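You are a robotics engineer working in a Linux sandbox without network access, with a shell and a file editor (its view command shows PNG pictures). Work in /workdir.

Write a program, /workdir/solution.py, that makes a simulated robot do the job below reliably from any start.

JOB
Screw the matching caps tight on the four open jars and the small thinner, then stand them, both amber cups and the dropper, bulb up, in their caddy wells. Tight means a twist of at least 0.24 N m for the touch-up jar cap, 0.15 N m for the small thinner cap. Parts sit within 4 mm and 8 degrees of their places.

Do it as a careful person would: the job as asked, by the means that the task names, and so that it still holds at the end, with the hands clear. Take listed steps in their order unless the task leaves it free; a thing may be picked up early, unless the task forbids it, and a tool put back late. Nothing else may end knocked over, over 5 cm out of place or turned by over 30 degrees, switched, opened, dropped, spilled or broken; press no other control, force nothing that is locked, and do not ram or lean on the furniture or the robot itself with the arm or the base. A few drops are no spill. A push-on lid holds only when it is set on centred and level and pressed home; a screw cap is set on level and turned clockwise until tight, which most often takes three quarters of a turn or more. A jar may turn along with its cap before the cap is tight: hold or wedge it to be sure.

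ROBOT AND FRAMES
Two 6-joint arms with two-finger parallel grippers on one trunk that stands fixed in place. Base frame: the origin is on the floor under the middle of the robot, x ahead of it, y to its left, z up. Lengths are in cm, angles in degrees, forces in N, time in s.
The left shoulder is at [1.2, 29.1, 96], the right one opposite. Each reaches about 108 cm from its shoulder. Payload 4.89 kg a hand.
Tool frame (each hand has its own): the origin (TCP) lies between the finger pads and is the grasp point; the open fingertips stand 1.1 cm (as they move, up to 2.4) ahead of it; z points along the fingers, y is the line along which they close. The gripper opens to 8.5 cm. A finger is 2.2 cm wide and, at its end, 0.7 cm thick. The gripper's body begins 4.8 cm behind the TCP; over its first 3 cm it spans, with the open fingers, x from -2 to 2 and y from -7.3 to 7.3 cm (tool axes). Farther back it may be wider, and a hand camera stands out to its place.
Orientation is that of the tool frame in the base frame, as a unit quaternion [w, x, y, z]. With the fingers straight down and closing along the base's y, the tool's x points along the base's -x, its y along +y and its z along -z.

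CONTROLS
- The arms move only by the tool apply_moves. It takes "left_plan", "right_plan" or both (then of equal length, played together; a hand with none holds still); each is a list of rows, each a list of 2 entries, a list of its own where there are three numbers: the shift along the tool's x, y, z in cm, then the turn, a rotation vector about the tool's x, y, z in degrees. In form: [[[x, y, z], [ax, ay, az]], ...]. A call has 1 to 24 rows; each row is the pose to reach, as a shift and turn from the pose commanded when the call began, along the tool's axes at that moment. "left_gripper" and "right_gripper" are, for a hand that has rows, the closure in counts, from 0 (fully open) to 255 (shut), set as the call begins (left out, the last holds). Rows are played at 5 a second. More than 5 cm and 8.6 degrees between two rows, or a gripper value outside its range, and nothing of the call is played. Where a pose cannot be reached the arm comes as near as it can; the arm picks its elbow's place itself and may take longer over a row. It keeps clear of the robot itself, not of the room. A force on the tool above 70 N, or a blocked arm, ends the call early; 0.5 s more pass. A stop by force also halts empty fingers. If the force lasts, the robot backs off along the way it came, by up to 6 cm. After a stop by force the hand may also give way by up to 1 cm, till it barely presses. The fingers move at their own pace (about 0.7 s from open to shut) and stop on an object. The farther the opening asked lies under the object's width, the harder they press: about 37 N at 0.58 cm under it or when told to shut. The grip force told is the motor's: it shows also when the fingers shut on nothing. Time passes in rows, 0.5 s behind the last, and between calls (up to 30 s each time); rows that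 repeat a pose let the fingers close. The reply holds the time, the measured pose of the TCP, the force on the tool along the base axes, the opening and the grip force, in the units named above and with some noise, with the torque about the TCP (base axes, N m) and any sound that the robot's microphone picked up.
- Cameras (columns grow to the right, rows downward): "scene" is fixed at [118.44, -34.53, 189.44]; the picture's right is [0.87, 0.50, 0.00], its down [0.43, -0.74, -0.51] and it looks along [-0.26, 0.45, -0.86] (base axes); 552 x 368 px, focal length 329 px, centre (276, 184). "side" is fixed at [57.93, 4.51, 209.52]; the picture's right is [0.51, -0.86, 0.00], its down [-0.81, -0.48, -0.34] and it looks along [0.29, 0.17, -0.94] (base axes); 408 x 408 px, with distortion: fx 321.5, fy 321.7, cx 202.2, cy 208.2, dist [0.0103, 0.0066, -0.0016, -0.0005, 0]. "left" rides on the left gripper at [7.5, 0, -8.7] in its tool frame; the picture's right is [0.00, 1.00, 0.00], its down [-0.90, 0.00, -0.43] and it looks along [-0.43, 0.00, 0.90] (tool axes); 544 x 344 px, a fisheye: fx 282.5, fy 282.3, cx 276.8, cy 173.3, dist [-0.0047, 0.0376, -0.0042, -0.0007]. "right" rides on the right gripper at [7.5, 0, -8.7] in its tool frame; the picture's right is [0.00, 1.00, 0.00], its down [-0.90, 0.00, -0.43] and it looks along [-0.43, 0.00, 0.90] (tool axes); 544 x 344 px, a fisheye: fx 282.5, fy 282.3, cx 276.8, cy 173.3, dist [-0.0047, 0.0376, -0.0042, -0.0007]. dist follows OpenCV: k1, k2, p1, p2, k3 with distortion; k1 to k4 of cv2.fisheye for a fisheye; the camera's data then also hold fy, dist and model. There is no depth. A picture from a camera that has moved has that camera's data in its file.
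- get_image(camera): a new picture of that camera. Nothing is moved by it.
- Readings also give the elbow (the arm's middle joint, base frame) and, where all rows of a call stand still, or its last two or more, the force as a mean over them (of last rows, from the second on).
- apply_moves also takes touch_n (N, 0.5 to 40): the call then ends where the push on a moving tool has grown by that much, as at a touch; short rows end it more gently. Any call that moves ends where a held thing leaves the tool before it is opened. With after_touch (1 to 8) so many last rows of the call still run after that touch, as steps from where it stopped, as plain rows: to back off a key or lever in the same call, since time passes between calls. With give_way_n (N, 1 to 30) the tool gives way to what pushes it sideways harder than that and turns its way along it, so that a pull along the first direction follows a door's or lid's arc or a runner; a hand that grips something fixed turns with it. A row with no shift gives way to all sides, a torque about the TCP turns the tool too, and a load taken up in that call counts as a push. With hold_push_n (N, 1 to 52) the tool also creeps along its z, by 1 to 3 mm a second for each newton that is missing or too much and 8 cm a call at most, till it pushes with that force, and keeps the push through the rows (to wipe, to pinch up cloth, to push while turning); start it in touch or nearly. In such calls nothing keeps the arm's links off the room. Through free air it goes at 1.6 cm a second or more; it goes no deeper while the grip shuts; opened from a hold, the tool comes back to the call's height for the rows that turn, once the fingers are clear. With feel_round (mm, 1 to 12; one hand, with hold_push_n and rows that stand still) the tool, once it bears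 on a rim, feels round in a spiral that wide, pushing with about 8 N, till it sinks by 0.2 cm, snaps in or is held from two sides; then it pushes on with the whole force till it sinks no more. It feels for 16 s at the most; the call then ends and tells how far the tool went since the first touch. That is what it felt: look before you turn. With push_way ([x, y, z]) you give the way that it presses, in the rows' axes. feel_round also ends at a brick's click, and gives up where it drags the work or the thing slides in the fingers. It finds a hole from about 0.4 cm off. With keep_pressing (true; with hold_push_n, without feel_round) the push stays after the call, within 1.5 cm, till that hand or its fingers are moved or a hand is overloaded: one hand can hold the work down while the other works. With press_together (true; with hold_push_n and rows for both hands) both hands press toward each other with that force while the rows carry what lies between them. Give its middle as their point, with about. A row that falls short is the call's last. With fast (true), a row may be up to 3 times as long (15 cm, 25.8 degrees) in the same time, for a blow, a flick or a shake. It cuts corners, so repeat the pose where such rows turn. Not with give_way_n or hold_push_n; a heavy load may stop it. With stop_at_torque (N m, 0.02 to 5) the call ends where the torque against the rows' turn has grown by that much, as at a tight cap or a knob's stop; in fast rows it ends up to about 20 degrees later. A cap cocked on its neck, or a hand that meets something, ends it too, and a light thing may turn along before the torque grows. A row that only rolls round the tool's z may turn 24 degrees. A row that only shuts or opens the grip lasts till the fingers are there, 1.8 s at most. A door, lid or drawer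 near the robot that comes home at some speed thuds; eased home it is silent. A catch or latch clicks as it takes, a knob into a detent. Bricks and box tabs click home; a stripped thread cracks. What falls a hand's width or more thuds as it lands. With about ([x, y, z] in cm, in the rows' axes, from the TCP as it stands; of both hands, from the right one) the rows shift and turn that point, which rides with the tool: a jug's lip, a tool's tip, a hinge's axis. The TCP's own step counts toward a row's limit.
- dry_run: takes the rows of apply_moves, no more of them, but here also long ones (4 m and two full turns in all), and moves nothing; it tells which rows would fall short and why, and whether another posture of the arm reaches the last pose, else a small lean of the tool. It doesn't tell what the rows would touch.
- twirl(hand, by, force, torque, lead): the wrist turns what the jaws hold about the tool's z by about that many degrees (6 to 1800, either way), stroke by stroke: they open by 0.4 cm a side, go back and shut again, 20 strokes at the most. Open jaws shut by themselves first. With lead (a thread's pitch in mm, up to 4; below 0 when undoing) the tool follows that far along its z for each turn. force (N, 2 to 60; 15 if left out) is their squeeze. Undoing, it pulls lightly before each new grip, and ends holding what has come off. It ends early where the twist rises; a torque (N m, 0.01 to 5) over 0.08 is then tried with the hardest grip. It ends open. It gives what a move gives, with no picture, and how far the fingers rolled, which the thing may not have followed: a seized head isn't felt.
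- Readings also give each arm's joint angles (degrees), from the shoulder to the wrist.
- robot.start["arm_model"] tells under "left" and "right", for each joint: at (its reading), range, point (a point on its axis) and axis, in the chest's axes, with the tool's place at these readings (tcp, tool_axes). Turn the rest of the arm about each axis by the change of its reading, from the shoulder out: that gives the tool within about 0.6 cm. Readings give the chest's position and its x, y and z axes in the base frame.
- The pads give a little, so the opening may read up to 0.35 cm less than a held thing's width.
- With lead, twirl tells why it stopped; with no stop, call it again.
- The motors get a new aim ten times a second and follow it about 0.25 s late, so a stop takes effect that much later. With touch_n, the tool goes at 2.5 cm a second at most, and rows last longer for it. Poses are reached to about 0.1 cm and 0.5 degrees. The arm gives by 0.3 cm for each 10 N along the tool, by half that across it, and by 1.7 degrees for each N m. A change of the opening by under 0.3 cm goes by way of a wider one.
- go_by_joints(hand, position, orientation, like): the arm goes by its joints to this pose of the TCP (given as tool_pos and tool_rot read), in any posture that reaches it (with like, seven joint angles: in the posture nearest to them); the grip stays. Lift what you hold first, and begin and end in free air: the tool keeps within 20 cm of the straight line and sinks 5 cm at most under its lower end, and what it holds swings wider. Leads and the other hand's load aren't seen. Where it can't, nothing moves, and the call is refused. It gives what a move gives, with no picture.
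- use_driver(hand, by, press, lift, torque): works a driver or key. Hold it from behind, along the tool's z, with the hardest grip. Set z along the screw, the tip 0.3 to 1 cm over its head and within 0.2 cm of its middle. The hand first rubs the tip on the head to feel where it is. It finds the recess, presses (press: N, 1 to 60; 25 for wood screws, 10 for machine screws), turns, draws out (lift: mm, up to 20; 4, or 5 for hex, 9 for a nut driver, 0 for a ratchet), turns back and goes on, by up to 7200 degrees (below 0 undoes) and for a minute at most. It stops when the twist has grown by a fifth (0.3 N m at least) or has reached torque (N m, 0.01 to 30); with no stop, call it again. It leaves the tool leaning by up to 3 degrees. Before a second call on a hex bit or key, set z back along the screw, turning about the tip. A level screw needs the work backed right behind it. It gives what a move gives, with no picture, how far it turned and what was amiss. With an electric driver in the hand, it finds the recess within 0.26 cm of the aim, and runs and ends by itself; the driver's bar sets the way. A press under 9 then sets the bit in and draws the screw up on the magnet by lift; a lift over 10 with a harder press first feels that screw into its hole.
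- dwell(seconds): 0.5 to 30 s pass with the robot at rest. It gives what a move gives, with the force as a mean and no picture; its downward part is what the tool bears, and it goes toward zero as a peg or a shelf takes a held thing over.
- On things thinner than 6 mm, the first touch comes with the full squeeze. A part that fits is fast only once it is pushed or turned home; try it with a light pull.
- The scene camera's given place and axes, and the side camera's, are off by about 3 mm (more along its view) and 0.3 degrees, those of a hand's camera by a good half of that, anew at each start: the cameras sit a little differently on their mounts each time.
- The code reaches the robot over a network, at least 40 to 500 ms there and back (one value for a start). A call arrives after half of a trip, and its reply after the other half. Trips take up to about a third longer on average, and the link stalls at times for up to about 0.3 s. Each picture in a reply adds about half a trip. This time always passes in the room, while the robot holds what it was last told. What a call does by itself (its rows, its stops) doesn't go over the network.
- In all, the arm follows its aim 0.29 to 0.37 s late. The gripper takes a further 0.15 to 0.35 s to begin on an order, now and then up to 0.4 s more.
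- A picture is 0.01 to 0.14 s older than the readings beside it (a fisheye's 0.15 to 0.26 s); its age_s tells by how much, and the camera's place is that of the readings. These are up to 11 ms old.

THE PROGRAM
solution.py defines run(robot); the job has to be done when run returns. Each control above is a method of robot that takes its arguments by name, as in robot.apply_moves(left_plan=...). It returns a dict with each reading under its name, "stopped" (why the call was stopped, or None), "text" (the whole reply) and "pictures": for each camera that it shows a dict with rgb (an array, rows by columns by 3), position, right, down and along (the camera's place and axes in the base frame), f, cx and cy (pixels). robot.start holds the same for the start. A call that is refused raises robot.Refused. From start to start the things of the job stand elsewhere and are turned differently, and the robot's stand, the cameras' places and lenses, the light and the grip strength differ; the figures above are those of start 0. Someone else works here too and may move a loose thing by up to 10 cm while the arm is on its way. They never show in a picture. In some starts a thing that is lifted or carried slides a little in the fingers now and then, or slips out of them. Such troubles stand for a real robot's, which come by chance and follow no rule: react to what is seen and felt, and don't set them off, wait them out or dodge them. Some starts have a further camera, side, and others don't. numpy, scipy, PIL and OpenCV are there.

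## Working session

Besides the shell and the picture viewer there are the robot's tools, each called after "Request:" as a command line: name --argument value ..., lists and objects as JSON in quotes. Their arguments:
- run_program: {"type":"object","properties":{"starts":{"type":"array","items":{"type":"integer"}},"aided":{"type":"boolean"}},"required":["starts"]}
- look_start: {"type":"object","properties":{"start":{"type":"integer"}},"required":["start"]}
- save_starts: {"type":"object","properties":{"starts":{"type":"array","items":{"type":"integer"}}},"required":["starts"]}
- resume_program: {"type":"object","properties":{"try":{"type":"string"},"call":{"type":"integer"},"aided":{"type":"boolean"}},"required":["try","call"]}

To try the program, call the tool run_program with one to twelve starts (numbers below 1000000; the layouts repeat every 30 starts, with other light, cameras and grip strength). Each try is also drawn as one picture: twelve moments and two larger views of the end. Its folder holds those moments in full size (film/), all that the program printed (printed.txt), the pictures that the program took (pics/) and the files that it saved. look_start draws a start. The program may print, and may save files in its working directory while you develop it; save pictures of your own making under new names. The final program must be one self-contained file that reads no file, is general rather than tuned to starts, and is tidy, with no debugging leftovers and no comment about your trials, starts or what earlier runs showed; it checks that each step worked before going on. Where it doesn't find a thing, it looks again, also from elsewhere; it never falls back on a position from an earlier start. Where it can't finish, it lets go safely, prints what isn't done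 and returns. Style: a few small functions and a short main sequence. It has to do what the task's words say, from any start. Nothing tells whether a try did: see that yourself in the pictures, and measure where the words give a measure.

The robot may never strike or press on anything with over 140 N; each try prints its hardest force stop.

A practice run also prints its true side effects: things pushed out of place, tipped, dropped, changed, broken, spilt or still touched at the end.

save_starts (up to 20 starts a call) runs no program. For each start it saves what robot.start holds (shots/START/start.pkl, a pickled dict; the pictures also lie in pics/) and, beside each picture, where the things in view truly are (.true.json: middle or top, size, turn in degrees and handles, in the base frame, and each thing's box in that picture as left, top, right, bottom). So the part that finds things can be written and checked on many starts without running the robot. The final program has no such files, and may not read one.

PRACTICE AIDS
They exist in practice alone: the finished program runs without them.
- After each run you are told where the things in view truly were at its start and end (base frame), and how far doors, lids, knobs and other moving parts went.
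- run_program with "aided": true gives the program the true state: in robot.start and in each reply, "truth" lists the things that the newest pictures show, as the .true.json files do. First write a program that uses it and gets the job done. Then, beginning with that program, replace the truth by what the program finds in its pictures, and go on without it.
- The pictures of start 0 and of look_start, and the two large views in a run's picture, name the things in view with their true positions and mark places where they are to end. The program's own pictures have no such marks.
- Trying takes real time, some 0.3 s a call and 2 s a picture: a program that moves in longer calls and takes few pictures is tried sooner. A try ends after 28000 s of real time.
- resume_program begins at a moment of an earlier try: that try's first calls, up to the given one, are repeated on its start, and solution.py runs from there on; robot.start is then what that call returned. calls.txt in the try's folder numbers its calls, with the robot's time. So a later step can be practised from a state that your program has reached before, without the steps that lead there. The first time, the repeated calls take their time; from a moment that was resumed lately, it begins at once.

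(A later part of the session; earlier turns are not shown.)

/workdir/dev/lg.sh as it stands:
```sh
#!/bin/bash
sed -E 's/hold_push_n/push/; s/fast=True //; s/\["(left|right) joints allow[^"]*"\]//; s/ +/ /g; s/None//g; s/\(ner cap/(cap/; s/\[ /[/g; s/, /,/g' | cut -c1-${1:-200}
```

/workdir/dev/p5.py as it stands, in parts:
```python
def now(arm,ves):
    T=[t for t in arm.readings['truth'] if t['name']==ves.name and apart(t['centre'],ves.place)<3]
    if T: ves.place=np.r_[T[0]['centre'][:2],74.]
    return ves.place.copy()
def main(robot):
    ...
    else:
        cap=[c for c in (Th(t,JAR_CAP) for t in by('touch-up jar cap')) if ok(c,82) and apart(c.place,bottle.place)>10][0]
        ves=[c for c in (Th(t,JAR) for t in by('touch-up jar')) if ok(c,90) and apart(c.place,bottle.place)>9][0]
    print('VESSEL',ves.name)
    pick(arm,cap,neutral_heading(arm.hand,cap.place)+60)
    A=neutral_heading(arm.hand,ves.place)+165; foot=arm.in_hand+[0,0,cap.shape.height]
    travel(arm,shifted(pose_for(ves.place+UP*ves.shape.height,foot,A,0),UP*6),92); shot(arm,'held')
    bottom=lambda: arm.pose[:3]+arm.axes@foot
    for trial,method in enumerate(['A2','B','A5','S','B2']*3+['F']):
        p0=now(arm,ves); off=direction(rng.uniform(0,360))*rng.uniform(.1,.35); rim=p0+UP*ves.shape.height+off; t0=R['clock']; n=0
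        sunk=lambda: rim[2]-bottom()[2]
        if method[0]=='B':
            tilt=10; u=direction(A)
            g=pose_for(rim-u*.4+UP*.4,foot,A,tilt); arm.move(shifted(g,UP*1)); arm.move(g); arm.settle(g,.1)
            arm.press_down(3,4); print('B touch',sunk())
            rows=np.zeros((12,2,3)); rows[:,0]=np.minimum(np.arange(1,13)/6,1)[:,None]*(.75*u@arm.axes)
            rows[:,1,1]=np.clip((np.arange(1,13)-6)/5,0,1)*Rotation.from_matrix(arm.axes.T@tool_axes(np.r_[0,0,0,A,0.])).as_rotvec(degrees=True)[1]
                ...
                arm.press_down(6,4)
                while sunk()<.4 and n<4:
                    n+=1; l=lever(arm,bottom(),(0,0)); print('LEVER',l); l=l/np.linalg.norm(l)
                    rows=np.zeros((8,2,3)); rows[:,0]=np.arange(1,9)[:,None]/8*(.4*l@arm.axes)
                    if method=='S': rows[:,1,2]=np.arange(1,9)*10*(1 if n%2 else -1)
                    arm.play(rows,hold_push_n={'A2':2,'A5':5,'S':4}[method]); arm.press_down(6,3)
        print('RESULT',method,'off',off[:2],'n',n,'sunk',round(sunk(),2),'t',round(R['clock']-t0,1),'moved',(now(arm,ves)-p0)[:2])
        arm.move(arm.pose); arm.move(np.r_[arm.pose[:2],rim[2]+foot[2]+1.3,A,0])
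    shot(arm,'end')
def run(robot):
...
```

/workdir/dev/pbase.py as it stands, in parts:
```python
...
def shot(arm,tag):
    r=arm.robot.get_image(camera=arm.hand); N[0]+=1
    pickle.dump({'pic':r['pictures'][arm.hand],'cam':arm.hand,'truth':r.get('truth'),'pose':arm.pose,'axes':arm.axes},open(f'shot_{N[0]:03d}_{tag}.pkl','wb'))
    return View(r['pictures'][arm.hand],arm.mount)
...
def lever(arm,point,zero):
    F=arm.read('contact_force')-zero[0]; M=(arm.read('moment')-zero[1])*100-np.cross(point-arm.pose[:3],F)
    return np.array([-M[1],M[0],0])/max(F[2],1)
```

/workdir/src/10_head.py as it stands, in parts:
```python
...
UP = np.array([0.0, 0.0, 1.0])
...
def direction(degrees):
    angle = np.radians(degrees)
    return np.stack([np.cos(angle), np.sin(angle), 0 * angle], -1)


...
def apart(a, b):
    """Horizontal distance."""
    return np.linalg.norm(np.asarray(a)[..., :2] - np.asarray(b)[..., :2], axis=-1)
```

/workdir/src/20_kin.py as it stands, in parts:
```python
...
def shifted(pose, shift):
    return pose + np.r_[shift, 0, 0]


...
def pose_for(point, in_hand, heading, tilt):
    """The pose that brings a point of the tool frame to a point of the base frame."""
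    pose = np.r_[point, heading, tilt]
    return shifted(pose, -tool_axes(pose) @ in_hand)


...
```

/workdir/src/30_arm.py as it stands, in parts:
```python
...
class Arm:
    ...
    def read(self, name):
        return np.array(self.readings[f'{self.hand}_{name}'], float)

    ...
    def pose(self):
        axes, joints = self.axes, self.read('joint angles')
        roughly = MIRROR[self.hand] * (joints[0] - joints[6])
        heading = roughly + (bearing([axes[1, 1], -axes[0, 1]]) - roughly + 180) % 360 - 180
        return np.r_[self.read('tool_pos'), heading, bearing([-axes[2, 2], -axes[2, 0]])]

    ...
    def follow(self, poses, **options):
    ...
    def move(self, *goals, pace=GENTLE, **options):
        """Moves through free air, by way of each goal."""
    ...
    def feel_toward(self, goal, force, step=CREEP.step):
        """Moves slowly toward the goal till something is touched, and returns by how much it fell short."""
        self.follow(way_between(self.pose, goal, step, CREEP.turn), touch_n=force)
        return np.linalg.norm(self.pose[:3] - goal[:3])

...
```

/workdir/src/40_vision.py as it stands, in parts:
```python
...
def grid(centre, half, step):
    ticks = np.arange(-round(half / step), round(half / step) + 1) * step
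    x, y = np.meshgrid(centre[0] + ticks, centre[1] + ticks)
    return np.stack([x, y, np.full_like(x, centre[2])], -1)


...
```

```bash
cd /workdir; for s in 5 8 14 2 11; do d=$(ls -d runs/*_start$s | tail -1); echo "== $d"; grep -E '^(VESSEL|RESULT|SETBACK)' $d/log.txt | sed 's/RESULT //' | sort | dev/lg.sh; done
```

```text
== runs/010_start5
A2 off [-0.25 -0.05] n 1 sunk 0.81 t 7.5 moved [0.1 0. ]
A2 off [-0.27 0.11] n 0 sunk 0.77 t 3.4 moved [-0.3 0.2]
A2 off [-0.31 0.06] n 0 sunk 0.69 t 3.6 moved [-0.3 0.1]
A5 off [0.19 -0.05] n 2 sunk 1.01 t 10.7 moved [-0.5 0.3]
A5 off [0.22 -0.09] n 0 sunk 0.7 t 4.4 moved [0.1 -0.1]
A5 off [-0.17 0.21] n 0 sunk 0.7 t 4.3 moved [-0.2 0.2]
B off [0.1 -0.08] n 1 sunk -0.03 t 8.4 moved [-0.2 0.1]
B off [0.12 -0.05] n 1 sunk 1.03 t 8.3 moved [-0.3 0.2]
B off [0.16 0.01] n 1 sunk 1.03 t 8.4 moved [-0.2 0.2]
B2 off [0.1 -0.03] n 1 sunk 1.02 t 10.0 moved [-0.4 0.2]
B2 off [-0.01 0.21] n 1 sunk 1.02 t 10.9 moved [-0.5 0.4]
B2 off [-0.02 0.12] n 1 sunk 1.03 t 9.7 moved [-0.5 0.4]
F off [0.31 -0.12] n 1 sunk 1.04 t 19.9 moved [0.3 -0.2]
S off [0.07 0.13] n 0 sunk 0.77 t 3.4 moved [0.1 0.1]
S off [0.08 0.17] n 0 sunk 0.73 t 3.4 moved [0. 0.2]
S off [0.13 0.07] n 0 sunk 0.69 t 4.3 moved [0.1 0.1]
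VESSEL touch-up jar
== runs/010_start8
A2 off [0.04 -0.31] n 4 sunk 1.02 t 19.7 moved [0.4 0.9]
A2 off [-0.1 0.12] n 0 sunk 0.68 t 3.5 moved [-0.1 0.1]
A2 off [0.12 0.04] n 0 sunk 0.69 t 4.4 moved [0.2 0. ]
A5 off [0.24 -0.15] n 0 sunk 0.78 t 3.5 moved [0.3 -0.1]
A5 off [-0.08 0.28] n 0 sunk 0.73 t 3.5 moved [0. 0.3]
A5 off [-0.21 -0.26] n 0 sunk 0.73 t 3.5 moved [-0.2 -0.3]
B off [0.12 -0.22] n 1 sunk 1.03 t 8.4 moved [-0.3 -0.1]
B off [-0.06 0.08] n 1 sunk 1.04 t 8.4 moved [-0.6 0.2]
B off [0.15 0.3 ] n 1 sunk 1.04 t 8.5 moved [-0.3 0.4]
B2 off [0.29 -0.07] n 1 sunk 1.02 t 9.1 moved [-0.1 0. ]
B2 off [0.09 0.19] n 1 sunk 1.04 t 10.3 moved [-0.4 0.3]
B2 off [0.15 0.13] n 1 sunk 1.04 t 9.5 moved [-0.3 0.2]
F off [0.01 -0.12] n 1 sunk 1.04 t 20.1 moved [0. -0.1]
S off [0.17 -0.08] n 0 sunk 0.62 t 3.5 moved [0.3 -0.1]
S off [-0.2 -0.07] n 0 sunk 0.72 t 3.5 moved [-0.2 -0.2]
S off [0.22 0.04] n 0 sunk 0.73 t 3.5 moved [0.2 0. ]
VESSEL touch-up jar
== runs/010_start14
A2 off [0.15 -0.08] n 0 sunk 0.66 t 3.4 moved [0.2 -0.1]
A2 off [-0.2 0.23] n 0 sunk 0.65 t 3.4 moved [-0.2 0.2]
A2 off [0. 0.13] n 0 sunk 0.69 t 3.7 moved [0. 0.]
A5 off [-0.02 0.1 ] n 1 sunk 1.03 t 7.1 moved [-0.1 -0.3]
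A5 off [-0.17 0.17] n 0 sunk 0.67 t 3.4 moved [-0.1 0.1]
A5 off [0.04 0.24] n 0 sunk 0.71 t 3.3 moved [0.1 0.3]
B off [0.09 -0.21] n 1 sunk 1.04 t 8.3 moved [-0.4 -0.1]
B off [-0.14 -0.02] n 1 sunk 1.03 t 9.0 moved [-0.6 0. ]
B off [-0.22 -0.04] n 1 sunk 0.08 t 8.4 moved [-0.6 0.1]
B2 off [-0.09 0.14] n 1 sunk 1.04 t 8.8 moved [-0.6 0.2]
B2 off [-0.22 -0.12] n 1 sunk 1.05 t 9.0 moved [-0.8 -0.1]
B2 off [-0.27 -0.2 ] n 1 sunk 1.04 t 9.8 moved [-0.8 -0.1]
F off [0.14 -0.03] n 1 sunk 1.02 t 20.0 moved [0.3 -0.1]
S off [-0.03 -0.13] n 0 sunk 0.68 t 3.4 moved [-0.1 -0.1]
S off [-0.22 0.16] n 0 sunk 0.71 t 3.4 moved [-0.3 0.2]
S off [0.18 0.14] n 0 sunk 0.62 t 3.4 moved [0.2 0.1]
VESSEL touch-up jar
== runs/010_start2
A2 off [-0.07 0.32] n 0 sunk 0.67 t 3.4 moved [0. 0.3]
A2 off [-0.1 -0.11] n 4 sunk 1.01 t 18.2 moved [-1. -0.6]
A2 off [-0.12 -0.28] n 0 sunk 0.69 t 3.4 moved [0.1 -0.3]
A5 off [0.22 -0.06] n 0 sunk 0.76 t 3.4 moved [0.3 -0.2]
A5 off [-0.05 0.21] n 0 sunk 0.69 t 3.5 moved [0. 0.3]
A5 off [-0.14 -0.08] n 0 sunk 0.79 t 4.6 moved [-0.1 -0.1]
B off [0.13 -0.25] n 1 sunk 0.99 t 8.2 moved [-0.2 -0.3]
B off [-0.05 0.22] n 1 sunk 0.99 t 8.0 moved [-0.5 0.2]
B off [-0.06 -0.24] n 1 sunk 1.0 t 9.2 moved [-0.5 -0.2]
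B2 off [0.27 -0.19] n 1 sunk 1.01 t 8.9 moved [-0.2 -0.2]
B2 off [0.01 0.35] n 1 sunk 1.0 t 8.9 moved [-0.5 0.3]
B2 off [0.16 0.12] n 1 sunk 0.99 t 9.0 moved [-0.3 0.2]
F off [0.11 0.09] n 1 sunk 0.98 t 20.0 moved [0.2 0.1]
S off [-0.04 -0.13] n 0 sunk 0.69 t 3.4 moved [0.1 -0.2]
S off [-0.15 -0.04] n 0 sunk 0.61 t 3.3 moved [0. 0.]
S off [0.22 0.25] n 0 sunk 0.63 t 3.4 moved [0.3 0.2]
VESSEL small thinner bottle
== runs/010_start11
A2 off [0.13 -0.14] n 0 sunk 0.6 t 3.8 moved [0. -0.1]
A2 off [-0.11 -0.06] n 0 sunk 0.76 t 3.8 moved [-0.2 -0.1]
A2 off [-0.13 0.26] n 4 sunk 0.02 t 21.4 moved [0.5 -0.5]
A5 off [0. -0.18] n 0 sunk 0.68 t 3.8 moved [-0.1 -0.2]
A5 off [-0.11 0.15] n 0 sunk 0.65 t 3.9 moved [-0.3 0.2]
A5 off [0.26 0.07] n 0 sunk 0.62 t 3.8 moved [0.2 0. ]
B off [-0.04 -0.12] n 1 sunk 0.97 t 8.9 moved [-0.8 0. ]
B off [-0.06 0.34] n 1 sunk 1.0 t 8.7 moved [-0.6 0.4]
B off [-0.17 -0.08] n 1 sunk 0.99 t 8.8 moved [-0.8 0. ]
B2 off [-0.05 0.19] n 1 sunk 0.96 t 9.7 moved [-0.7 0.3]
B2 off [-0.11 -0.11] n 1 sunk 0.97 t 9.7 moved [-0.7 0. ]
B2 off [0.23 0.21] n 1 sunk 0.94 t 11.0 moved [-0.3 0.3]
F off [-0.03 -0.15] n 1 sunk 1.0 t 21.6 moved [-0.1 -0.2]
S off [0.06 -0.29] n 0 sunk 0.69 t 3.9 moved [0. -0.3]
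S off [0.02 0.3 ] n 0 sunk 0.69 t 3.9 moved [-0.1 0.3]
S off [0.03 0.11] n 0 sunk 0.67 t 6.0 moved [-0.1 0.1]
VESSEL small thinner bottle
```

```bash
cd /workdir && for s in 5 8 14 2 11; do d=$(ls -d runs/*_start$s | tail -1); echo "== $d"; grep -E '^(RESULT|SETBACK)' $d/log.txt | sed 's/RESULT //' | head -4 | dev/lg.sh; done; sed -n '/in hand/,/RESULT A5/p' runs/010_start8/log.txt | dev/lg.sh 190 | sed 's/(-up jar/(/; s/jar cap//'
```

```text
== runs/010_start5
A2 off [-0.25 -0.05] n 1 sunk 0.81 t 7.5 moved [0.1 0. ]
B off [0.1 -0.08] n 1 sunk -0.03 t 8.4 moved [-0.2 0.1]
A5 off [0.19 -0.05] n 2 sunk 1.01 t 10.7 moved [-0.5 0.3]
S off [0.07 0.13] n 0 sunk 0.77 t 3.4 moved [0.1 0.1]
== runs/010_start8
A2 off [0.04 -0.31] n 4 sunk 1.02 t 19.7 moved [0.4 0.9]
B off [-0.06 0.08] n 1 sunk 1.04 t 8.4 moved [-0.6 0.2]
A5 off [-0.21 -0.26] n 0 sunk 0.73 t 3.5 moved [-0.2 -0.3]
S off [0.17 -0.08] n 0 sunk 0.62 t 3.5 moved [0.3 -0.1]
== runs/010_start14
A2 off [0. 0.13] n 0 sunk 0.69 t 3.7 moved [0. 0.]
B off [-0.22 -0.04] n 1 sunk 0.08 t 8.4 moved [-0.6 0.1]
A5 off [-0.02 0.1 ] n 1 sunk 1.03 t 7.1 moved [-0.1 -0.3]
S off [-0.03 -0.13] n 0 sunk 0.68 t 3.4 moved [-0.1 -0.1]
== runs/010_start2
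A2 off [-0.1 -0.11] n 4 sunk 1.01 t 18.2 moved [-1. -0.6]
B off [0.13 -0.25] n 1 sunk 0.99 t 8.2 moved [-0.2 -0.3]
A5 off [-0.05 0.21] n 0 sunk 0.69 t 3.5 moved [0. 0.3]
S off [0.22 0.25] n 0 sunk 0.63 t 3.4 moved [0.3 0.2]
== runs/010_start11
A2 off [-0.13 0.26] n 4 sunk 0.02 t 21.4 moved [0.5 -0.5]
B off [-0.17 -0.08] n 1 sunk 0.99 t 8.8 moved [-0.8 0. ]
A5 off [-0.11 0.15] n 0 sunk 0.65 t 3.9 moved [-0.3 0.2]
S off [0.03 0.11] n 0 sunk 0.67 t 6.0 moved [-0.1 0.1]
in hand [0.01 0. 1.13]
t13.9 l n17 p[77.52 24.44 87.76 161.58 0.36] F[-0.2,-0.6,0.0] M[0.01,0.01,0.03] w3.33 g35.4 [( [77.5 24.4 76.4] -67.0 0) ( [77.5 24.4 85.8] 172.0 0)]
t15.2 l n2 p[77.57 23.92 83.07 161.47 -0.09] F[0.7,0.0,0.3] M[-0.02,-0.01,0.04] w3.33 g35.2 [( [77.5 24.4 76.4] -67.0 0) ( [77.6 23.9 81.1] 172.0 0)]
t16.2 l n1 p[77.57 24.19 82.08 161.58 -0.21] F[-0.1,0.8,0.5] M[-0.02,0.0,-0.01] w3.33 g35.0 [( [77.5 24.4 76.4] -67.0 0) ( [77.6 24.2 80.1] 172.0 0)]
t17.2 l n1 p[77.52 24.13 81.96 162.06 0.19] F[0.5,0.7,-0.2] M[0.03,-0.01,0.01] w3.33 g34.7 [( [77.5 24.4 76.4] -67.0 0) ( [77.5 24.1 80.0] 173.0 1)]
t18.7 l push=6 n4 p[77.58 24.14 81.68 162.06 0.21] F[-1.3,0.0,7.9] M[0.12,0.05,0.01] w3.33 g35.2 [( [77.5 24.4 76.4] -67.0 0) ( [77.6 24.1 79.7] 173.0 1)]
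LEVER [-0.16 1.52 0. ]
t21.1 l push=2 n8 p[77.5 24.46 81.71 162.05 0.08] F[0.4,-0.3,2.3] M[0.03,-0.02,0.01] w3.33 g34.5 [( [77.4 24.6 76.5] -67.0 3) ( [77.5 24.4 79.8] 172.0 1)]
t22.4 l push=6 n3 p[77.54 24.44 81.69 162.05 0.08] F[0.7,0.1,6.3] M[0.03,-0.01,0.04] w3.33 g35.1 [( [77.5 24.6 76.5] -67.0 3) ( [77.6 24.4 79.7] 172.0 1)]
LEVER [-0.16 0.44 0. ]
t24.8 l push=2 n8 p[77.35 24.87 81.77 162.05 0.08] F[1.4,-0.3,1.8] M[0.02,-0.04,-0.01] w3.33 g35.5 [( [77.4 24.8 76.6] -67.0 7) ( [77.4 24.9 79.8] 172.0 1)]
t26.1 l push=6 n3 p[77.39 24.86 81.73 162.05 0.08] F[0.1,0.5,5.6] M[0.03,-0.04,-0.02] w3.33 g34.4 [( [77.4 24.8 76.6] -66.0 7) ( [77.4 24.8 79.7] 172.0 1)]
LEVER [0.66 0.3 0. ]
t28.5 l push=2 n8 p[77.73 25.01 81.79 162.06 0.3 ] F[-1.0,-0.2,2.4] M[0.01,0.06,0.0] w3.33 g35.2 [( [77.6 24.8 76.6] -66.0 8) ( [77.8 25.0 79.8] 172.0 1)]
t29.9 l push=6 n3 p[77.72 25. 81.48 162.06 0.19] F[-0.5,-0.6,-0.2] M[0.01,0.0,0.0] w3.33 g34.7 [( [77.6 24.7 76.6] -66.0 6) ( [77.8 25.0 79.5] 172.0 1)]
LEVER [1.41 2.7 0. ]
t32.2 l push=2 n8 p[77.89 25.39 80.86 162.06 0.19] F[-0.5,-0.3,0.5] M[0.01,0.01,-0.04] w3.33 g34.8 [( [77.9 25.3 76.4] -66.0 0) ( [77.9 25.3 78.9] 172.0 1)]
t33.6 l push=6 n3 p[77.91 25.34 80.71 162.06 0.21] F[-1.9,-0.2,8.2] M[0.06,0.09,0.03] w3.33 g34.8 [( [77.9 25.3 76.4] -66.0 1) ( [77.9 25.3 78.7] 172.0 1)]
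RESULT A2 off [0.04 -0.31] n 4 sunk 1.02 t 19.7 moved [0.4 0.9]
t34.6 l n1 p[77.93 25.34 80.71 162.06 0.21] F[-0.6,0.1,4.4] M[0.07,0.01,0.05] w3.33 g34.7 [( [77.9 25.3 76.4] -66.0 1) ( [77.9 25.3 78.7] 172.0 1)]
t35.5 l n1 p[77.82 25.43 82.96 161.36 -0.09] F[0.7,-0.2,-0.9] M[0.0,-0.01,-0.02] w3.33 g35.0 [( [77.9 25.4 78.7] -67.0 0) ( [77.9 25.4 81.0] 172.0 0)]
t36.9 l n3 p[78.71 25.18 83.1 161.87 9.99] F[0.1,-0.5,-0.6] M[0.03,0.02,0.01] w3.33 g34.3 [( [78.0 25.4 78.9] -67.0 10) ( [78.4 25.3 81.2] 172.0 10)]
t37.9 l n1 p[78.66 25.13 82.18 161.87 9.99] F[-0.3,0.6,0.2] M[0.0,-0.01,0.04] w3.33 g34.5 [( [78.0 25.3 78.0] -67.0 10) ( [78.4 25.2 80.2] 172.0 10)]
t39.4 l push=3 n4 p[78.65 25.13 81.63 161.87 9.99] F[-0.7,0.1,-1.5] M[-0.03,0.0,0.0] w3.33 g34.5 [( [78.0 25.3 77.4] -67.0 10) ( [78.4 25.2 79.7] 172.0 10)]
B touch 0.05807601294594633
t42.6 l push=3 about=[0.007032837838239954,0.0,2.8298017753046856] n12 p[77.26 25.57 80.7 161.58 -0.11] F[-0.2,0.6,2.3] M[0.03,0.06,0.0] w3.33 g35.3 [( [77.3 25.6 76.4] -67.0 0) (jar 
t43.9 l push=10 n3 p[77.28 25.56 80.69 161.58 -0.09] F[-2.3,0.0,9.6] M[0.05,0.11,0.02] w3.33 g34.2 [( [77.3 25.6 76.4] -67.0 0) ( [77.3 25.6 78.7] 172.0 0)]
RESULT B off [-0.06 0.08] n 1 sunk 1.04 t 8.4 moved [-0.6 0.2]
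t44.9 l n1 p[77.29 25.56 80.7 161.58 -0.09] F[-1.3,-0.1,5.0] M[0.01,0.05,0.02] w3.33 g34.7 [( [77.3 25.6 76.4] -67.0 0) ( [77.3 25.6 78.7] 172.0 0)]
t45.9 l n1 p[77.2 25.57 83. 161.58 0.3 ] F[0.4,0.1,0.0] M[-0.04,-0.01,-0.01] w3.33 g34.7 [( [77.2 25.5 78.7] -67.0 1) ( [77.2 25.5 81.0] 172.0 1)]
t46.9 l n1 p[77.02 25.26 83.01 161.58 -0.09] F[-0.1,0.0,0.2] M[-0.03,-0.03,0.01] w3.33 g34.9 [( [77.1 25.2 78.7] -67.0 0) ( [77.1 25.2 81.0] 172.0 0)]
t47.8 l n1 p[76.93 25.19 82.08 161.58 -0.09] F[-0.6,0.2,-1.1] M[0.05,-0.02,0.01] w3.33 g34.9 [( [77.0 25.2 77.8] -67.0 0) ( [77.0 25.2 80.1] 172.0 0)]
t49.4 l push=6 n4 p[76.95 25.18 81. 161.58 -0.09] F[-0.8,0.2,-0.6] M[-0.01,-0.02,0.01] w3.33 g34.6 [( [77.0 25.2 76.7] -67.0 0) ( [77.0 25.2 79.0] 172.0 0)]
RESULT A5 off [-0.21 -0.26] n 0 sunk 0.73 t 3.5 moved [-0.2 -0.3]
```

```bash
cd /workdir && for s in 5 14 11; do echo == $s; sed -n '/RESULT A2/,/RESULT A5/p' runs/010_start$s/log.txt | sed '/RESULT A5/q' | sed -E 's/about=\[[^]]*\]//; s/ w[0-9.]+ g[0-9.]+//' | dev/lg.sh 190 | sed 's/(-up jar/(/; s/jar cap//' | tail -n +5; done
```

```text
== 5
t26.4 l n1 p[81.24 13.7 82.08 154.13 10.24] F[0.6,0.6,0.6] M[-0.02,0.02,0.01] [( [80.4 14.2 76.4] -98.0 0) ( [81.0 13.8 80.2] 47.0 10)]
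t27.9 l push=3 n4 p[81.26 13.72 81.52 154.13 10.24] F[-0.5,-0.2,0.3] M[-0.01,0.0,0.01] [( [80.4 14.2 76.4] -98.0 0) ( [81.0 13.8 79.6] 47.0 11)]
B touch 0.13495948745506325
t31.0 l push=3 n12 p[80.15 14.2 81.75 153.87 -0.28] F[1.0,0.1,2.7] M[0.02,-0.02,-0.03] [( [80.1 14.3 76.6] -99.0 6) ( [80.2 14.2 79.8] 46.0 0)]
t32.4 l push=10 n3 p[80.24 14.19 81.72 153.87 -0.52] F[0.3,-0.6,9.7] M[-0.02,0.04,0.01] [( [80.2 14.3 76.5] -99.0 4) ( [80.3 14.2 79.8] 46.0 0)]
RESULT B off [0.1 -0.08] n 1 sunk -0.03 t 8.4 moved [-0.2 0.1]
t33.3 l n1 p[80.19 14.24 81.73 153.87 -0.41] F[0.4,-0.9,4.8] M[0.01,0.01,0.01] [( [80.1 14.3 76.5] -99.0 5) ( [80.2 14.2 79.8] 46.0 0)]
t34.2 l n1 p[80.06 14.16 82.91 154.46 -0.06] F[0.3,-0.4,0.6] M[0.04,0.03,-0.02] [( [80.3 14.1 76.4] -99.0 0) ( [80.1 14.2 80.9] 47.0 0)]
t35.1 l n1 p[80.5 14.11 83.03 153.87 0.22] F[-0.5,0.1,-0.6] M[0.02,0.02,0.0] [( [80.3 14.1 76.4] -99.0 0) ( [80.5 14.1 81.0] 46.0 0)]
t36.0 l n1 p[80.44 14.03 82.01 153.87 0.22] F[0.5,-0.2,0.6] M[0.01,0.01,-0.03] [( [80.3 14.1 76.4] -99.0 0) ( [80.5 14.0 80.1] 46.0 0)]
t37.6 l push=6 n4 p[80.45 14.01 81.64 153.87 0.25] F[-0.8,-0.5,7.1] M[0.05,0.06,-0.01] [( [80.3 14.1 76.4] -99.0 0) ( [80.5 14.0 79.7] 46.0 1)]
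LEVER [-0.57 0.92 0. ]
t39.9 l push=5 n8 p[80.3 14.34 81.66 153.99 0.09] F[0.2,-1.2,6.0] M[-0.04,0.12,0.02] [( [80.3 14.3 76.5] -99.0 3) ( [80.3 14.3 79.7] 46.0 1)]
t41.2 l push=6 n3 p[80.3 14.35 81.65 153.99 0.09] F[-1.4,-2.1,4.7] M[-0.05,0.11,0.03] [( [80.3 14.3 76.5] -99.0 3) ( [80.3 14.3 79.7] 46.0 1)]
LEVER [-1.55 0.21 0. ]
t43.6 l push=5 n8 p[79.83 14.41 81.16 153.87 0.22] F[0.0,-0.3,-0.3] M[-0.01,-0.01,0.01] [( [80.0 14.3 76.4] -98.0 0) ( [79.9 14.4 79.2] 46.0 1)]
t44.9 l push=6 n3 p[79.82 14.42 80.68 153.87 0.11] F[-1.2,0.0,5.7] M[0.0,0.02,-0.04] [( [79.8 14.4 76.4] -98.0 1) ( [79.9 14.4 78.7] 46.0 1)]
RESULT A5 off [0.19 -0.05] n 2 sunk 1.01 t 10.7 moved [-0.5 0.3]
== 14
t22.2 l n1 p[75.41 33.95 82.04 169.65 10.23] F[-0.2,-0.7,0.0] M[0.02,-0.01,-0.02] [( [74.8 34.2 76.4] -159.0 0) ( [75.1 34.0 80.1] -128.0 10)]
t23.7 l push=3 n4 p[75.45 33.96 81.73 169.64 10.13] F[0.5,0.3,2.7] M[0.03,-0.01,-0.03] [( [74.8 34.2 76.4] -159.0 0) ( [75.1 34.0 79.7] -128.0 10)]
B touch 0.006152196078502925
t26.8 l push=3 n12 p[74.22 34.19 81.7 169.56 0.26] F[-0.5,0.2,5.5] M[0.1,0.09,-0.02] [( [74.2 34.3 76.4] -158.0 0) ( [74.3 34.2 79.7] -129.0 0)]
t28.2 l push=10 n3 p[74.24 34.19 81.69 169.56 0.26] F[-0.9,1.1,8.7] M[0.05,0.11,-0.01] [( [74.2 34.3 76.4] -158.0 0) ( [74.3 34.2 79.7] -129.0 0)]
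RESULT B off [-0.22 -0.04] n 1 sunk 0.08 t 8.4 moved [-0.6 0.1]
t29.1 l n1 p[74.16 34.19 81.71 169.56 -0.22] F[-0.1,0.1,5.2] M[0.09,0.0,-0.03] [( [74.1 34.3 76.4] -158.0 1) ( [74.2 34.2 79.7] -129.0 0)]
t30.0 l n1 p[74.13 34.18 83.04 169.45 0.09] F[0.2,0.4,0.4] M[-0.01,0.0,-0.03] [( [74.2 34.3 76.4] -158.0 0) ( [74.2 34.2 81.0] -129.0 0)]
t31.0 l n1 p[74.2 34.47 83.09 170.02 0.09] F[-0.5,0.1,0.5] M[0.04,0.0,0.0] [( [74.2 34.3 76.4] -158.0 0) ( [74.2 34.4 81.1] -128.0 0)]
t31.9 l n1 p[74.05 34.41 82.08 169.56 -0. ] F[-0.7,0.4,-0.2] M[0.01,-0.02,-0.03] [( [74.2 34.3 76.4] -158.0 0) ( [74.1 34.4 80.1] -128.0 0)]
t33.4 l push=6 n4 p[74.09 34.37 81.71 169.44 -0.24] F[0.2,0.5,6.7] M[-0.13,0.0,0.0] [( [74.2 34.3 76.4] -158.0 1) ( [74.2 34.3 79.7] -129.0 0)]
LEVER [-0.16 -2.14 0. ]
t35.7 l push=5 n8 p[74.04 34.05 80.74 169.56 -0.21] F[-1.8,2.1,5.4] M[0.09,0.03,-0.01] [( [74.1 34.1 76.4] -158.0 0) ( [74.1 34.0 78.7] -129.0 0)]
t37.1 l push=6 n3 p[74.05 34.03 80.74 169.56 -0.21] F[-1.0,1.6,6.1] M[0.0,0.07,0.02] [( [74.1 34.0 76.4] -158.0 0) ( [74.1 34.0 78.7] -129.0 0)]
RESULT A5 off [-0.02 0.1 ] n 1 sunk 1.03 t 7.1 moved [-0.1 -0.3]
== 11
t41.9 l n1 p[84.56 34.61 86.79 169.5 10.05] F[-0.2,-0.8,0.1] M[0.0,0.01,0.02] [( bottle [83.9 34.8 78.8] 85.0 0) (cap [84.2 34.7 84.8] -118.0 10)]
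t43.6 l push=3 n4 p[84.57 34.61 86.3 169.5 9.93] F[-0.5,-0.4,-0.5] M[-0.02,-0.03,-0.01] [( bottle [83.9 34.8 78.8] 85.0 0) (cap [84.3 34.7 84.3] -118.0 10)]
B touch 0.10629635739331889
t46.9 l push=3 n12 p[83.18 34.86 85.46 169.67 -0.01] F[-0.3,-0.7,3.3] M[-0.03,-0.04,0.0] [( bottle [83.1 34.8 78.8] 85.0 1) (cap [83.2 34.9 83.5] -118.0 1)]
t48.4 l push=10 n3 p[83.18 34.84 85.45 169.67 -0.01] F[-1.7,0.0,9.2] M[0.01,0.05,-0.02] [( bottle [83.1 34.8 78.8] 85.0 1) (cap [83.2 34.8 83.5] -118.0 1)]
RESULT B off [-0.17 -0.08] n 1 sunk 0.99 t 8.8 moved [-0.8 0. ]
t49.5 l n1 p[83.19 34.84 85.46 169.79 -0.01] F[-1.0,-0.2,5.2] M[0.01,0.03,-0.05] [( bottle [83.1 34.8 78.8] 85.0 1) (cap [83.2 34.8 83.5] -118.0 1)]
t50.5 l n1 p[83.11 34.9 87.63 169.79 0.1 ] F[-0.3,0.4,0.2] M[0.0,-0.03,0.02] [( bottle [83.0 34.9 81.0] 85.0 1) (cap [83.1 34.9 85.6] -118.0 1)]
t51.6 l n1 p[82.84 35.03 87.7 169.33 -0.21] F[-0.6,0.1,-0.6] M[-0.01,0.03,0.0] [( bottle [82.8 35.0 81.0] 85.0 1) (cap [82.9 35.0 85.7] -118.0 1)]
t52.7 l n1 p[82.82 35.07 86.81 169.79 0.1 ] F[-1.0,0.0,-0.3] M[0.0,0.03,0.0] [( bottle [82.7 35.1 80.1] 85.0 1) (cap [82.8 35.1 84.8] -118.0 1)]
t54.4 l push=6 n4 p[82.8 35.08 85.79 169.79 0.1 ] F[0.0,0.9,-0.3] M[0.03,0.04,-0.01] [( bottle [82.7 35.1 79.1] 85.0 1) (cap [82.8 35.1 83.8] -118.0 1)]
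RESULT A5 off [-0.11 0.15] n 0 sunk 0.65 t 3.9 moved [-0.3 0.2]
```

```bash
cd /workdir && python3 - <<'E'
s=open('dev/p5.py').read()
a=s.index("    for trial,method"); b=s.index("    shot(arm,'end')")
s=s[:a]+'''    zrim=74+ves.shape.height
    for trial,method in enumerate(['H','T15','H','T22']*5):
        p0=now(arm,ves); off=direction(rng.uniform(0,360))*rng.uniform(.05,.3); rim=np.r_[(p0+off)[:2],zrim]; t0=R['clock']; n=0
        sunk=lambda: zrim-bottom()[2]
        A1=A-rng.uniform(0,36)
        if method[0]=='T':
            tilt=-int(method[1:]); u=-direction(A1); edge=foot+[-1.4,0,0]; dip=.33
            at=lambda e,z,t: pose_for(rim-u*(1.4+e)+UP*z,edge,A1,t)
            arm.move(at(.55,1,tilt)); arm.move(at(.55,.2,tilt)); arm.move(at(.55,-dip,tilt))
            way=[at(e,-dip,tilt) for e in (.3,.05,-.2,-.3)]
            arm.follow(np.array(way)); 
            arm.follow(np.array([at(-.3-.1*k/6,-dip,tilt*(1-k/6)) for k in range(1,7)]))
            arm.feel_toward(at(-.3,-.6,0),3,.15); n=1
        else:
            spots=grid(rim,.8,.02); belief=np.exp(-apart(spots,rim)**2/(2*.2**2))
            arm.move(pose_for(rim+UP*.5,foot,A1,0))
            while n<16:
                n+=1; aim=(spots*belief[...,None]).sum((0,1))/belief.sum(); aim[2]=zrim; h=A1-5*n
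                g=pose_for(aim,foot,h,0); p=arm.pose
                arm.follow(np.array([np.r_[p[:2],g[2]+.35,p[3:]],shifted(g,UP*.35),shifted(g,UP*.35),shifted(g,-UP*.25),shifted(g,-UP*.25),shifted(g,-UP*.25)]))
                if arm.read('contact_force')[2]<2.5:
                    arm.follow(np.array([shifted(arm.pose,-UP*.25)]*3))
                if sunk()>.3: break
                b=bottom(); l=lever(arm,b,(0,0)); F=arm.read('contact_force')[2]
                print('HOP',n,'aim',(aim-p0)[:2],'at',(b-p0)[:2],'sunk',round(sunk(),2),'F',F,'lever',l[:2])
                to=(spots-b)[...,:2]; d=np.linalg.norm(to,axis=-1)+1e-6
                err=np.linalg.norm(1.3*to/d[...,None]-l[:2],axis=-1)
                belief=belief*(.05+np.exp(-err**2/(2*(.5+2.5/max(F,1))**2)))*(1-.8*np.exp(-d**2/(2*.07**2)))
                belief=cv2.GaussianBlur(belief/belief.max(),(0,0),1.5)
        print('RESULT',method,'off',off[:2],'n',n,'sunk',round(sunk(),2),'t',round(R['clock']-t0,1),'moved',(now(arm,ves)-p0)[:2],[t['tilt'] for t in R['truth'] if apart(t['centre'],p0)<2])
        arm.move(np.r_[arm.pose[:2],rim[2]+foot[2]+1.3,arm.pose[3],0])
'''+s[b:]
open('dev/p6.py','w').write(s)
E
cat src/10_head.py src/20_kin.py src/30_arm.py src/40_vision.py dev/pbase.py dev/p6.py > solution.py && python3 -c "import solution"
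```

```text
(no output)
```

Request:
run_program --starts '[5,14,2,11]' --aided true

```text
start 5: the program ran to its end; ended at 210 s after 143 calls; force stops 0; side effects: cp black cap is still touched; picture: runs/011_start5/film.png
truly, at the start (base frame, cm): paint caddy middle [78.0, -1.5, 75.2], turned -90.0 degrees; touch-up jar middle [71.6, 15.0, 76.4], turned 169.0 degrees; touch-up jar middle [80.3, 14.1, 76.4], turned -98.0 degrees; touch-up jar middle [73.4, 32.6, 76.4], turned 9.0 degrees; touch-up jar middle [87.1, 26.5, 76.4], turned -78.0 degrees; small thinner bottle middle [71.9, 23.6, 78.8], turned -177.0 degrees; amber measuring cup middle [79.6, -19.3, 75.9], turned -33.0 degrees; amber measuring cup middle [83.6, -32.1, 75.9], turned 65.0 degrees; paint dropper middle [68.5, -1.8, 74.5], turned -5.0 degrees; touch-up jar cap middle [87.6, 1.6, 74.8], turned -66.0 degrees; touch-up jar cap middle [72.4, -16.0, 74.8], turned -99.0 degrees; touch-up jar cap middle [72.9, -22.9, 74.8], turned -71.0 degrees; touch-up jar cap middle [70.2, -28.7, 74.8], turned -178.0 degrees; small thinner cap middle [76.7, -29.7, 74.8], turned -88.0 degrees; left model wing middle [93.2, -22.0, 74.7], turned -90.0 degrees; kitchen scale tare button middle [101.8, -26.1, 75.9], slid to -0.0 (shut 0.0, open 0.2)
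truly, at the end (base frame, cm): paint caddy middle [78.0, -1.5, 75.2], turned -90.0 degrees; touch-up jar middle [71.6, 15.0, 76.4], turned 169.0 degrees; touch-up jar middle [84.2, 11.9, 76.4], turned -93.0 degrees; touch-up jar middle [73.4, 32.6, 76.4], turned 9.0 degrees; touch-up jar middle [87.1, 26.5, 76.4], turned -78.0 degrees; small thinner bottle middle [71.9, 23.6, 78.8], turned -177.0 degrees; amber measuring cup middle [79.6, -19.3, 75.9], turned -33.0 degrees; amber measuring cup middle [83.6, -32.1, 75.9], turned 65.0 degrees; paint dropper middle [68.5, -1.8, 74.5], turned -5.0 degrees; touch-up jar cap middle [84.1, 11.8, 81.0], turned 21.0 degrees; touch-up jar cap middle [72.4, -16.0, 74.8], turned -99.0 degrees; touch-up jar cap middle [72.9, -22.9, 74.8], turned -71.0 degrees; touch-up jar cap middle [70.2, -28.7, 74.8], turned -178.0 degrees; small thinner cap middle [76.7, -29.7, 74.8], turned -88.0 degrees; art brush middle [94.0, 7.0, 74.5], turned -82.0 degrees; spare mixing cup middle [99.5, 28.5, 75.9], turned -50.0 degrees
truly, parts that move: kitchen scale tare button slides from 0 (shut) to 2 (open) mm: -0 at the start, -0 to -0 on the way, -0 at the end

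start 14: the program ran to its end; ended at 203 s after 140 calls; force stops 0; side effects: cp silver cap is still touched; picture: runs/011_start14/film.png
truly, at the start (base frame, cm): paint caddy middle [79.2, 6.8, 75.2], turned -79.0 degrees; touch-up jar middle [74.8, 34.2, 76.4], turned -159.0 degrees; touch-up jar middle [66.4, 18.5, 76.4], turned -169.0 degrees; touch-up jar middle [76.4, 27.9, 76.4], turned 7.0 degrees; touch-up jar middle [83.1, 22.3, 76.4], turned -38.0 degrees; small thinner bottle middle [84.9, 30.0, 78.8], turned 15.0 degrees; amber measuring cup middle [91.6, -3.1, 75.9], turned -94.0 degrees; amber measuring cup middle [83.4, -17.4, 75.9], turned 118.0 degrees; paint dropper middle [68.5, 3.2, 74.5], turned -5.0 degrees; touch-up jar cap middle [67.8, -28.9, 74.8], turned -110.0 degrees; touch-up jar cap middle [71.8, -11.0, 74.8], turned 92.0 degrees; touch-up jar cap middle [75.2, -17.8, 74.8], turned -37.0 degrees; touch-up jar cap middle [67.0, -21.3, 74.8], turned -160.0 degrees; small thinner cap middle [74.0, -27.2, 74.8], turned -101.0 degrees; paint stirrer middle [91.4, 40.4, 74.2], turned -92.0 degrees; art brush middle [94.0, 12.0, 74.5], turned -82.0 degrees
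truly, at the end (base frame, cm): paint caddy middle [79.2, 6.8, 75.2], turned -79.0 degrees; touch-up jar middle [77.3, 33.6, 76.4], turned -156.0 degrees; touch-up jar middle [66.4, 18.5, 76.4], turned -169.0 degrees; touch-up jar middle [76.4, 27.9, 76.4], turned 7.0 degrees; touch-up jar middle [83.1, 22.3, 76.4], turned -38.0 degrees; small thinner bottle middle [84.9, 30.0, 78.8], turned 15.0 degrees; amber measuring cup middle [91.6, -3.1, 75.9], turned -94.0 degrees; amber measuring cup middle [83.4, -17.4, 75.9], turned 118.0 degrees; paint dropper middle [68.5, 3.2, 74.5], turned -5.0 degrees; touch-up jar cap middle [67.8, -28.9, 74.8], turned -110.0 degrees; touch-up jar cap middle [77.3, 33.6, 81.0], turned -135.0 degrees; touch-up jar cap middle [75.2, -17.8, 74.8], turned -37.0 degrees; touch-up jar cap middle [67.0, -21.3, 74.8], turned -160.0 degrees; small thinner cap middle [74.0, -27.2, 74.8], turned -101.0 degrees; paint stirrer middle [91.4, 40.4, 74.2], turned -92.0 degrees; paint stirrer middle [95.1, 41.4, 74.2], turned -86.0 degrees
truly, parts that move: kitchen scale tare button slides from 0 (shut) to 2 (open) mm: -0 at the start, -0 to -0 on the way, -0 at the end

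start 2: the program ran to its end; ended at 183 s after 131 calls; force stops 0; side effects: cp thinner cap is still touched; picture: runs/011_start2/film.png
truly, at the start (base frame, cm): paint caddy middle [83.2, 19.9, 75.2], turned -98.0 degrees; touch-up jar middle [68.0, 34.1, 76.4], turned 73.0 degrees; touch-up jar middle [77.1, 51.9, 76.4], turned -69.0 degrees; touch-up jar middle [78.9, 37.2, 76.4], turned -87.0 degrees; touch-up jar middle [69.2, 43.3, 76.4], turned 64.0 degrees; small thinner bottle middle [87.5, 37.9, 78.8], turned 54.0 degrees; amber measuring cup middle [79.6, 0.9, 75.9], turned -78.0 degrees; amber measuring cup middle [83.8, -6.3, 75.9], turned -81.0 degrees; paint dropper middle [68.5, 18.2, 74.5], turned -5.0 degrees; touch-up jar cap middle [76.3, -8.8, 74.8], turned -85.0 degrees; touch-up jar cap middle [71.2, 0.0, 74.8], turned -93.0 degrees; touch-up jar cap middle [67.1, 27.1, 74.8], turned -164.0 degrees; touch-up jar cap middle [70.6, -10.0, 74.8], turned 59.0 degrees; small thinner cap middle [72.0, 5.6, 74.8], turned -102.0 degrees
truly, at the end (base frame, cm): paint caddy middle [83.2, 19.9, 75.2], turned -98.0 degrees; touch-up jar middle [68.0, 34.1, 76.4], turned 73.0 degrees; touch-up jar middle [77.1, 51.9, 76.4], turned -69.0 degrees; touch-up jar middle [78.9, 37.2, 76.4], turned -87.0 degrees; touch-up jar middle [69.2, 43.3, 76.4], turned 64.0 degrees; small thinner bottle middle [88.2, 37.5, 78.8], turned 54.0 degrees; amber measuring cup middle [79.6, 0.9, 75.9], turned -78.0 degrees; amber measuring cup middle [83.8, -6.3, 75.9], turned -81.0 degrees; paint dropper middle [68.5, 18.2, 74.5], turned -5.0 degrees; touch-up jar cap middle [76.3, -8.8, 74.8], turned -85.0 degrees; touch-up jar cap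 middle [71.2, 0.0, 74.8], turned -93.0 degrees; touch-up jar cap middle [67.1, 27.1, 74.8], turned -164.0 degrees; touch-up jar cap middle [70.6, -10.0, 74.8], turned 59.0 degrees; small thinner cap middle [88.3, 37.3, 85.7], turned 21.0 degrees; art brush middle [94.0, 27.0, 74.5], turned -82.0 degrees; spare mixing cup middle [99.5, 48.5, 75.9], turned -50.0 degrees

start 11: the program ran to its end; ended at 240 s after 149 calls; force stops 0; side effects: cp thinner cap is still touched; picture: runs/011_start11/film.png
truly, at the start (base frame, cm): paint caddy middle [84.6, 7.8, 75.2], turned -82.0 degrees; touch-up jar middle [93.4, 24.5, 76.4], turned -86.0 degrees; touch-up jar middle [79.6, 23.3, 76.4], turned 163.0 degrees; touch-up jar middle [78.8, -9.0, 76.4], turned -58.0 degrees; touch-up jar middle [73.3, 28.7, 76.4], turned -18.0 degrees; small thinner bottle middle [83.8, 34.8, 78.8], turned 84.0 degrees; amber measuring cup middle [86.3, -7.9, 75.9], turned 165.0 degrees; amber measuring cup middle [73.5, -22.9, 75.9], turned 69.0 degrees; paint dropper middle [73.5, 8.2, 74.5], turned -5.0 degrees; touch-up jar cap middle [84.7, -19.7, 74.8], turned 104.0 degrees; touch-up jar cap middle [72.1, -2.9, 74.8], turned -140.0 degrees; touch-up jar cap middle [90.5, -22.7, 74.8], turned -97.0 degrees; touch-up jar cap middle [99.9, 1.0, 74.8], turned -95.0 degrees; small thinner cap middle [75.1, -16.1, 74.8], turned 101.0 degrees
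truly, at the end (base frame, cm): paint caddy middle [84.6, 7.8, 75.2], turned -82.0 degrees; touch-up jar middle [93.4, 24.5, 76.4], turned -86.0 degrees; touch-up jar middle [79.6, 23.3, 76.4], turned 163.0 degrees; touch-up jar middle [78.8, -9.0, 76.4], turned -58.0 degrees; touch-up jar middle [73.3, 28.7, 76.4], turned -18.0 degrees; small thinner bottle middle [84.4, 34.6, 78.8], turned 84.0 degrees; amber measuring cup middle [86.3, -7.9, 75.9], turned 165.0 degrees; amber measuring cup middle [73.5, -22.9, 75.9], turned 69.0 degrees; paint dropper middle [73.5, 8.2, 74.5], turned -5.0 degrees; touch-up jar cap middle [84.7, -19.7, 74.8], turned 104.0 degrees; touch-up jar cap middle [72.1, -2.9, 74.8], turned -140.0 degrees; touch-up jar cap middle [90.5, -22.7, 74.8], turned -97.0 degrees; touch-up jar cap middle [99.9, 1.0, 74.8], turned -95.0 degrees; small thinner cap middle [84.7, 34.6, 85.7], turned -132.0 degrees; paint stirrer middle [96.4, 45.4, 74.2], turned -92.0 degrees; spare mixing cup middle [104.5, 38.5, 75.9], turned -50.0 degrees
truly, parts that move: kitchen scale tare button slides from 0 (shut) to 2 (open) mm: -0 at the start, -0 to -0 on the way, -0 at the end
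```

```bash
cd /workdir; for s in 5 14 2 11; do d=$(ls -d runs/*_start$s | tail -1); echo "== $d"; grep -E '^(VESSEL|RESULT|SETBACK)' $d/log.txt | sed -E 's/RESULT //; s/off \[[^]]*\]//; s/moved//' | dev/lg.sh | paste - - - - ; done
```

```text
== runs/011_start5
VESSEL touch-up jar	H n 6 sunk 0.71 t 15.0 [0.1 -0.1] [0,0]	T15 n 1 sunk 0.08 t 9.2 [0.5 -0.1] [0,0]	H n 3 sunk 0.52 t 8.2 [0. 0.] [0,0]
T22 n 1 sunk 0.1 t 8.7 [0.3 -0.1] [0,0]	H n 3 sunk 0.58 t 8.5 [0. 0.] [0,0]	T15 n 1 sunk 0.62 t 8.3 [0.3 -0.2] [0,0]	H n 3 sunk 0.58 t 8.3 [0. 0.] [0,0]
T22 n 1 sunk 0.66 t 8.6 [0.5 -0.4] [0,0]	H n 4 sunk 0.58 t 10.1 [0.1 0. ] [0,0]	T15 n 1 sunk 0.62 t 8.0 [0.2 -0.1] [0,0]	H n 5 sunk 0.67 t 12.0 [0. 0.] [0,1]
T22 n 1 sunk 0.67 t 8.9 [0.5 -0.1] [0,0]	H n 2 sunk 0.56 t 6.7 [0. 0.] [0,1]	T15 n 1 sunk 0.66 t 8.5 [0.2 -0.2] [0,0]	H n 2 sunk 0.55 t 6.9 [0. 0.] [0,0]
T22 n 1 sunk 0.64 t 8.9 [0.5 -0.3] [0,1]	H n 2 sunk 0.54 t 7.0 [0. 0.] [0,0]	T15 n 1 sunk -0.01 t 8.9 [0.5 -0.4] [0,0]	H n 3 sunk 0.63 t 8.5 [0. -0.1] [0,0]
T22 n 1 sunk 0.56 t 8.2 [0.2 -0.2] [0,0]			
== runs/011_start14
VESSEL touch-up jar	H n 2 sunk 0.56 t 6.6 [0. 0.] [0,0]	T15 n 1 sunk 0.6 t 8.1 [0.2 0. ] [0,0]	H n 1 sunk 0.48 t 4.6 [0. 0.] [0,0]
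T22 n 1 sunk 0.58 t 8.2 [0.3 -0.2] [0,1]	H n 2 sunk 0.54 t 6.6 [0. 0.] [0,0]	T15 n 1 sunk 0.63 t 8.2 [0.2 -0.2] [0,0]	H n 3 sunk 0.59 t 8.5 [0. 0.] [0,0]
T22 n 1 sunk 0.58 t 8.9 [0.2 0.1] [0,1]	H n 2 sunk 0.62 t 6.3 [0. 0.] [0,0]	T15 n 1 sunk 0.02 t 8.3 [0.4 -0.2] [1,0]	H n 4 sunk 0.74 t 10.5 [0. 0.] [0,0]
T22 n 1 sunk 0.61 t 8.6 [0.3 -0.2] [0,0]	H n 4 sunk 0.59 t 10.6 [0. 0.] [0,1]	T15 n 1 sunk 0.53 t 8.2 [0.2 -0.1] [0,0]	H n 4 sunk 0.65 t 10.0 [0. 0.] [0,0]
T22 n 1 sunk 0.6 t 8.9 [0.1 0. ] [0,0]	H n 3 sunk 0.54 t 8.1 [0. 0.] [0,0]	T15 n 1 sunk 0.64 t 8.2 [0.3 0.1] [0,1]	H n 6 sunk 0.6 t 14.0 [0.1 0. ] [0,0]
T22 n 1 sunk 0.59 t 9.0 [0.2 0.1] [0,0]			
== runs/011_start2
VESSEL small thinner bottle	H n 2 sunk 0.48 t 8.3 [0. 0.] [0,0]	T15 n 1 sunk 0.55 t 8.2 [0.1 -0.2] [2,0]	H n 3 sunk 0.69 t 8.3 [0. 0.1] [0,0]
T22 n 1 sunk 0.59 t 8.1 [0.2 -0.1] [3,1]	H n 2 sunk 0.45 t 6.1 [0. 0.] [0,0]	T15 n 1 sunk 0.62 t 8.6 [0. 0.] [0,0]	H n 3 sunk 0.7 t 8.9 [0. 0.] [0,0]
T22 n 1 sunk 0.56 t 8.4 [0.2 -0.2] [2,0]	H n 3 sunk 0.68 t 8.0 [0. 0.] [0,0]	T15 n 1 sunk 0.6 t 8.4 [0.2 0. ] [1,0]	H n 1 sunk 0.5 t 4.2 [0. 0.] [0,1]
T22 n 1 sunk 0.67 t 8.7 [0.1 -0.1] [1,0]	H n 1 sunk 0.35 t 4.6 [0. 0.] [0,0]	T15 n 1 sunk 0.64 t 8.5 [0.2 -0.1] [2,0]	H n 2 sunk 0.65 t 6.1 [0. 0.] [0,1]
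T22 n 1 sunk 0.62 t 8.5 [0.2 -0.2] [2,1]	H n 1 sunk 0.54 t 4.2 [0. 0.] [0,0]	T15 n 1 sunk 0.59 t 8.0 [0.3 -0.1] [3,1]	H n 3 sunk 0.6 t 8.0 [0. 0.] [0,0]
T22 n 1 sunk 0.49 t 8.5 [0.1 -0.1] [1,0]			
== runs/011_start11
VESSEL small thinner bottle	H n 5 sunk 0.73 t 13.6 [0. 0.] [0,0]	T15 n 1 sunk 0.72 t 9.5 [0.1 0. ] [0,0]	H n 2 sunk 0.54 t 6.9 [0. 0.] [0,0]
T22 n 1 sunk 0.6 t 9.2 [0.2 0.1] [2,0]	H n 9 sunk 0.66 t 21.4 [0.1 0. ] [0,1]	T15 n 1 sunk 0.65 t 9.1 [0.1 -0.1] [2,0]	H n 3 sunk 0.5 t 8.9 [0. 0.] [0,0]
T22 n 1 sunk 0.62 t 9.7 [0.3 0.1] [2,0]	H n 4 sunk 0.58 t 11.5 [0. 0.] [0,0]	T15 n 1 sunk 0.64 t 9.0 [0.2 -0.1] [2,0]	H n 3 sunk 0.66 t 9.4 [0. 0.1] [0,0]
T22 n 1 sunk 0.63 t 9.0 [0. -0.1] [1,0]	H n 2 sunk 0.66 t 6.9 [0. 0.] [0,0]	T15 n 1 sunk 0.57 t 9.1 [0.2 -0.3] [3,0]	H n 6 sunk 0.62 t 15.8 [0. 0.] [0,0]
T22 n 1 sunk 0.57 t 9.1 [0. 0.] [0,0]	H n 4 sunk 0.65 t 11.2 [0. 0.] [0,0]	T15 n 1 sunk 0.62 t 9.0 [0.1 0. ] [0,0]	H n 1 sunk 0.52 t 4.6 [0. 0.] [0,0]
T22 n 1 sunk 0.61 t 9.4 [0.1 0. ] [1,0]			
```

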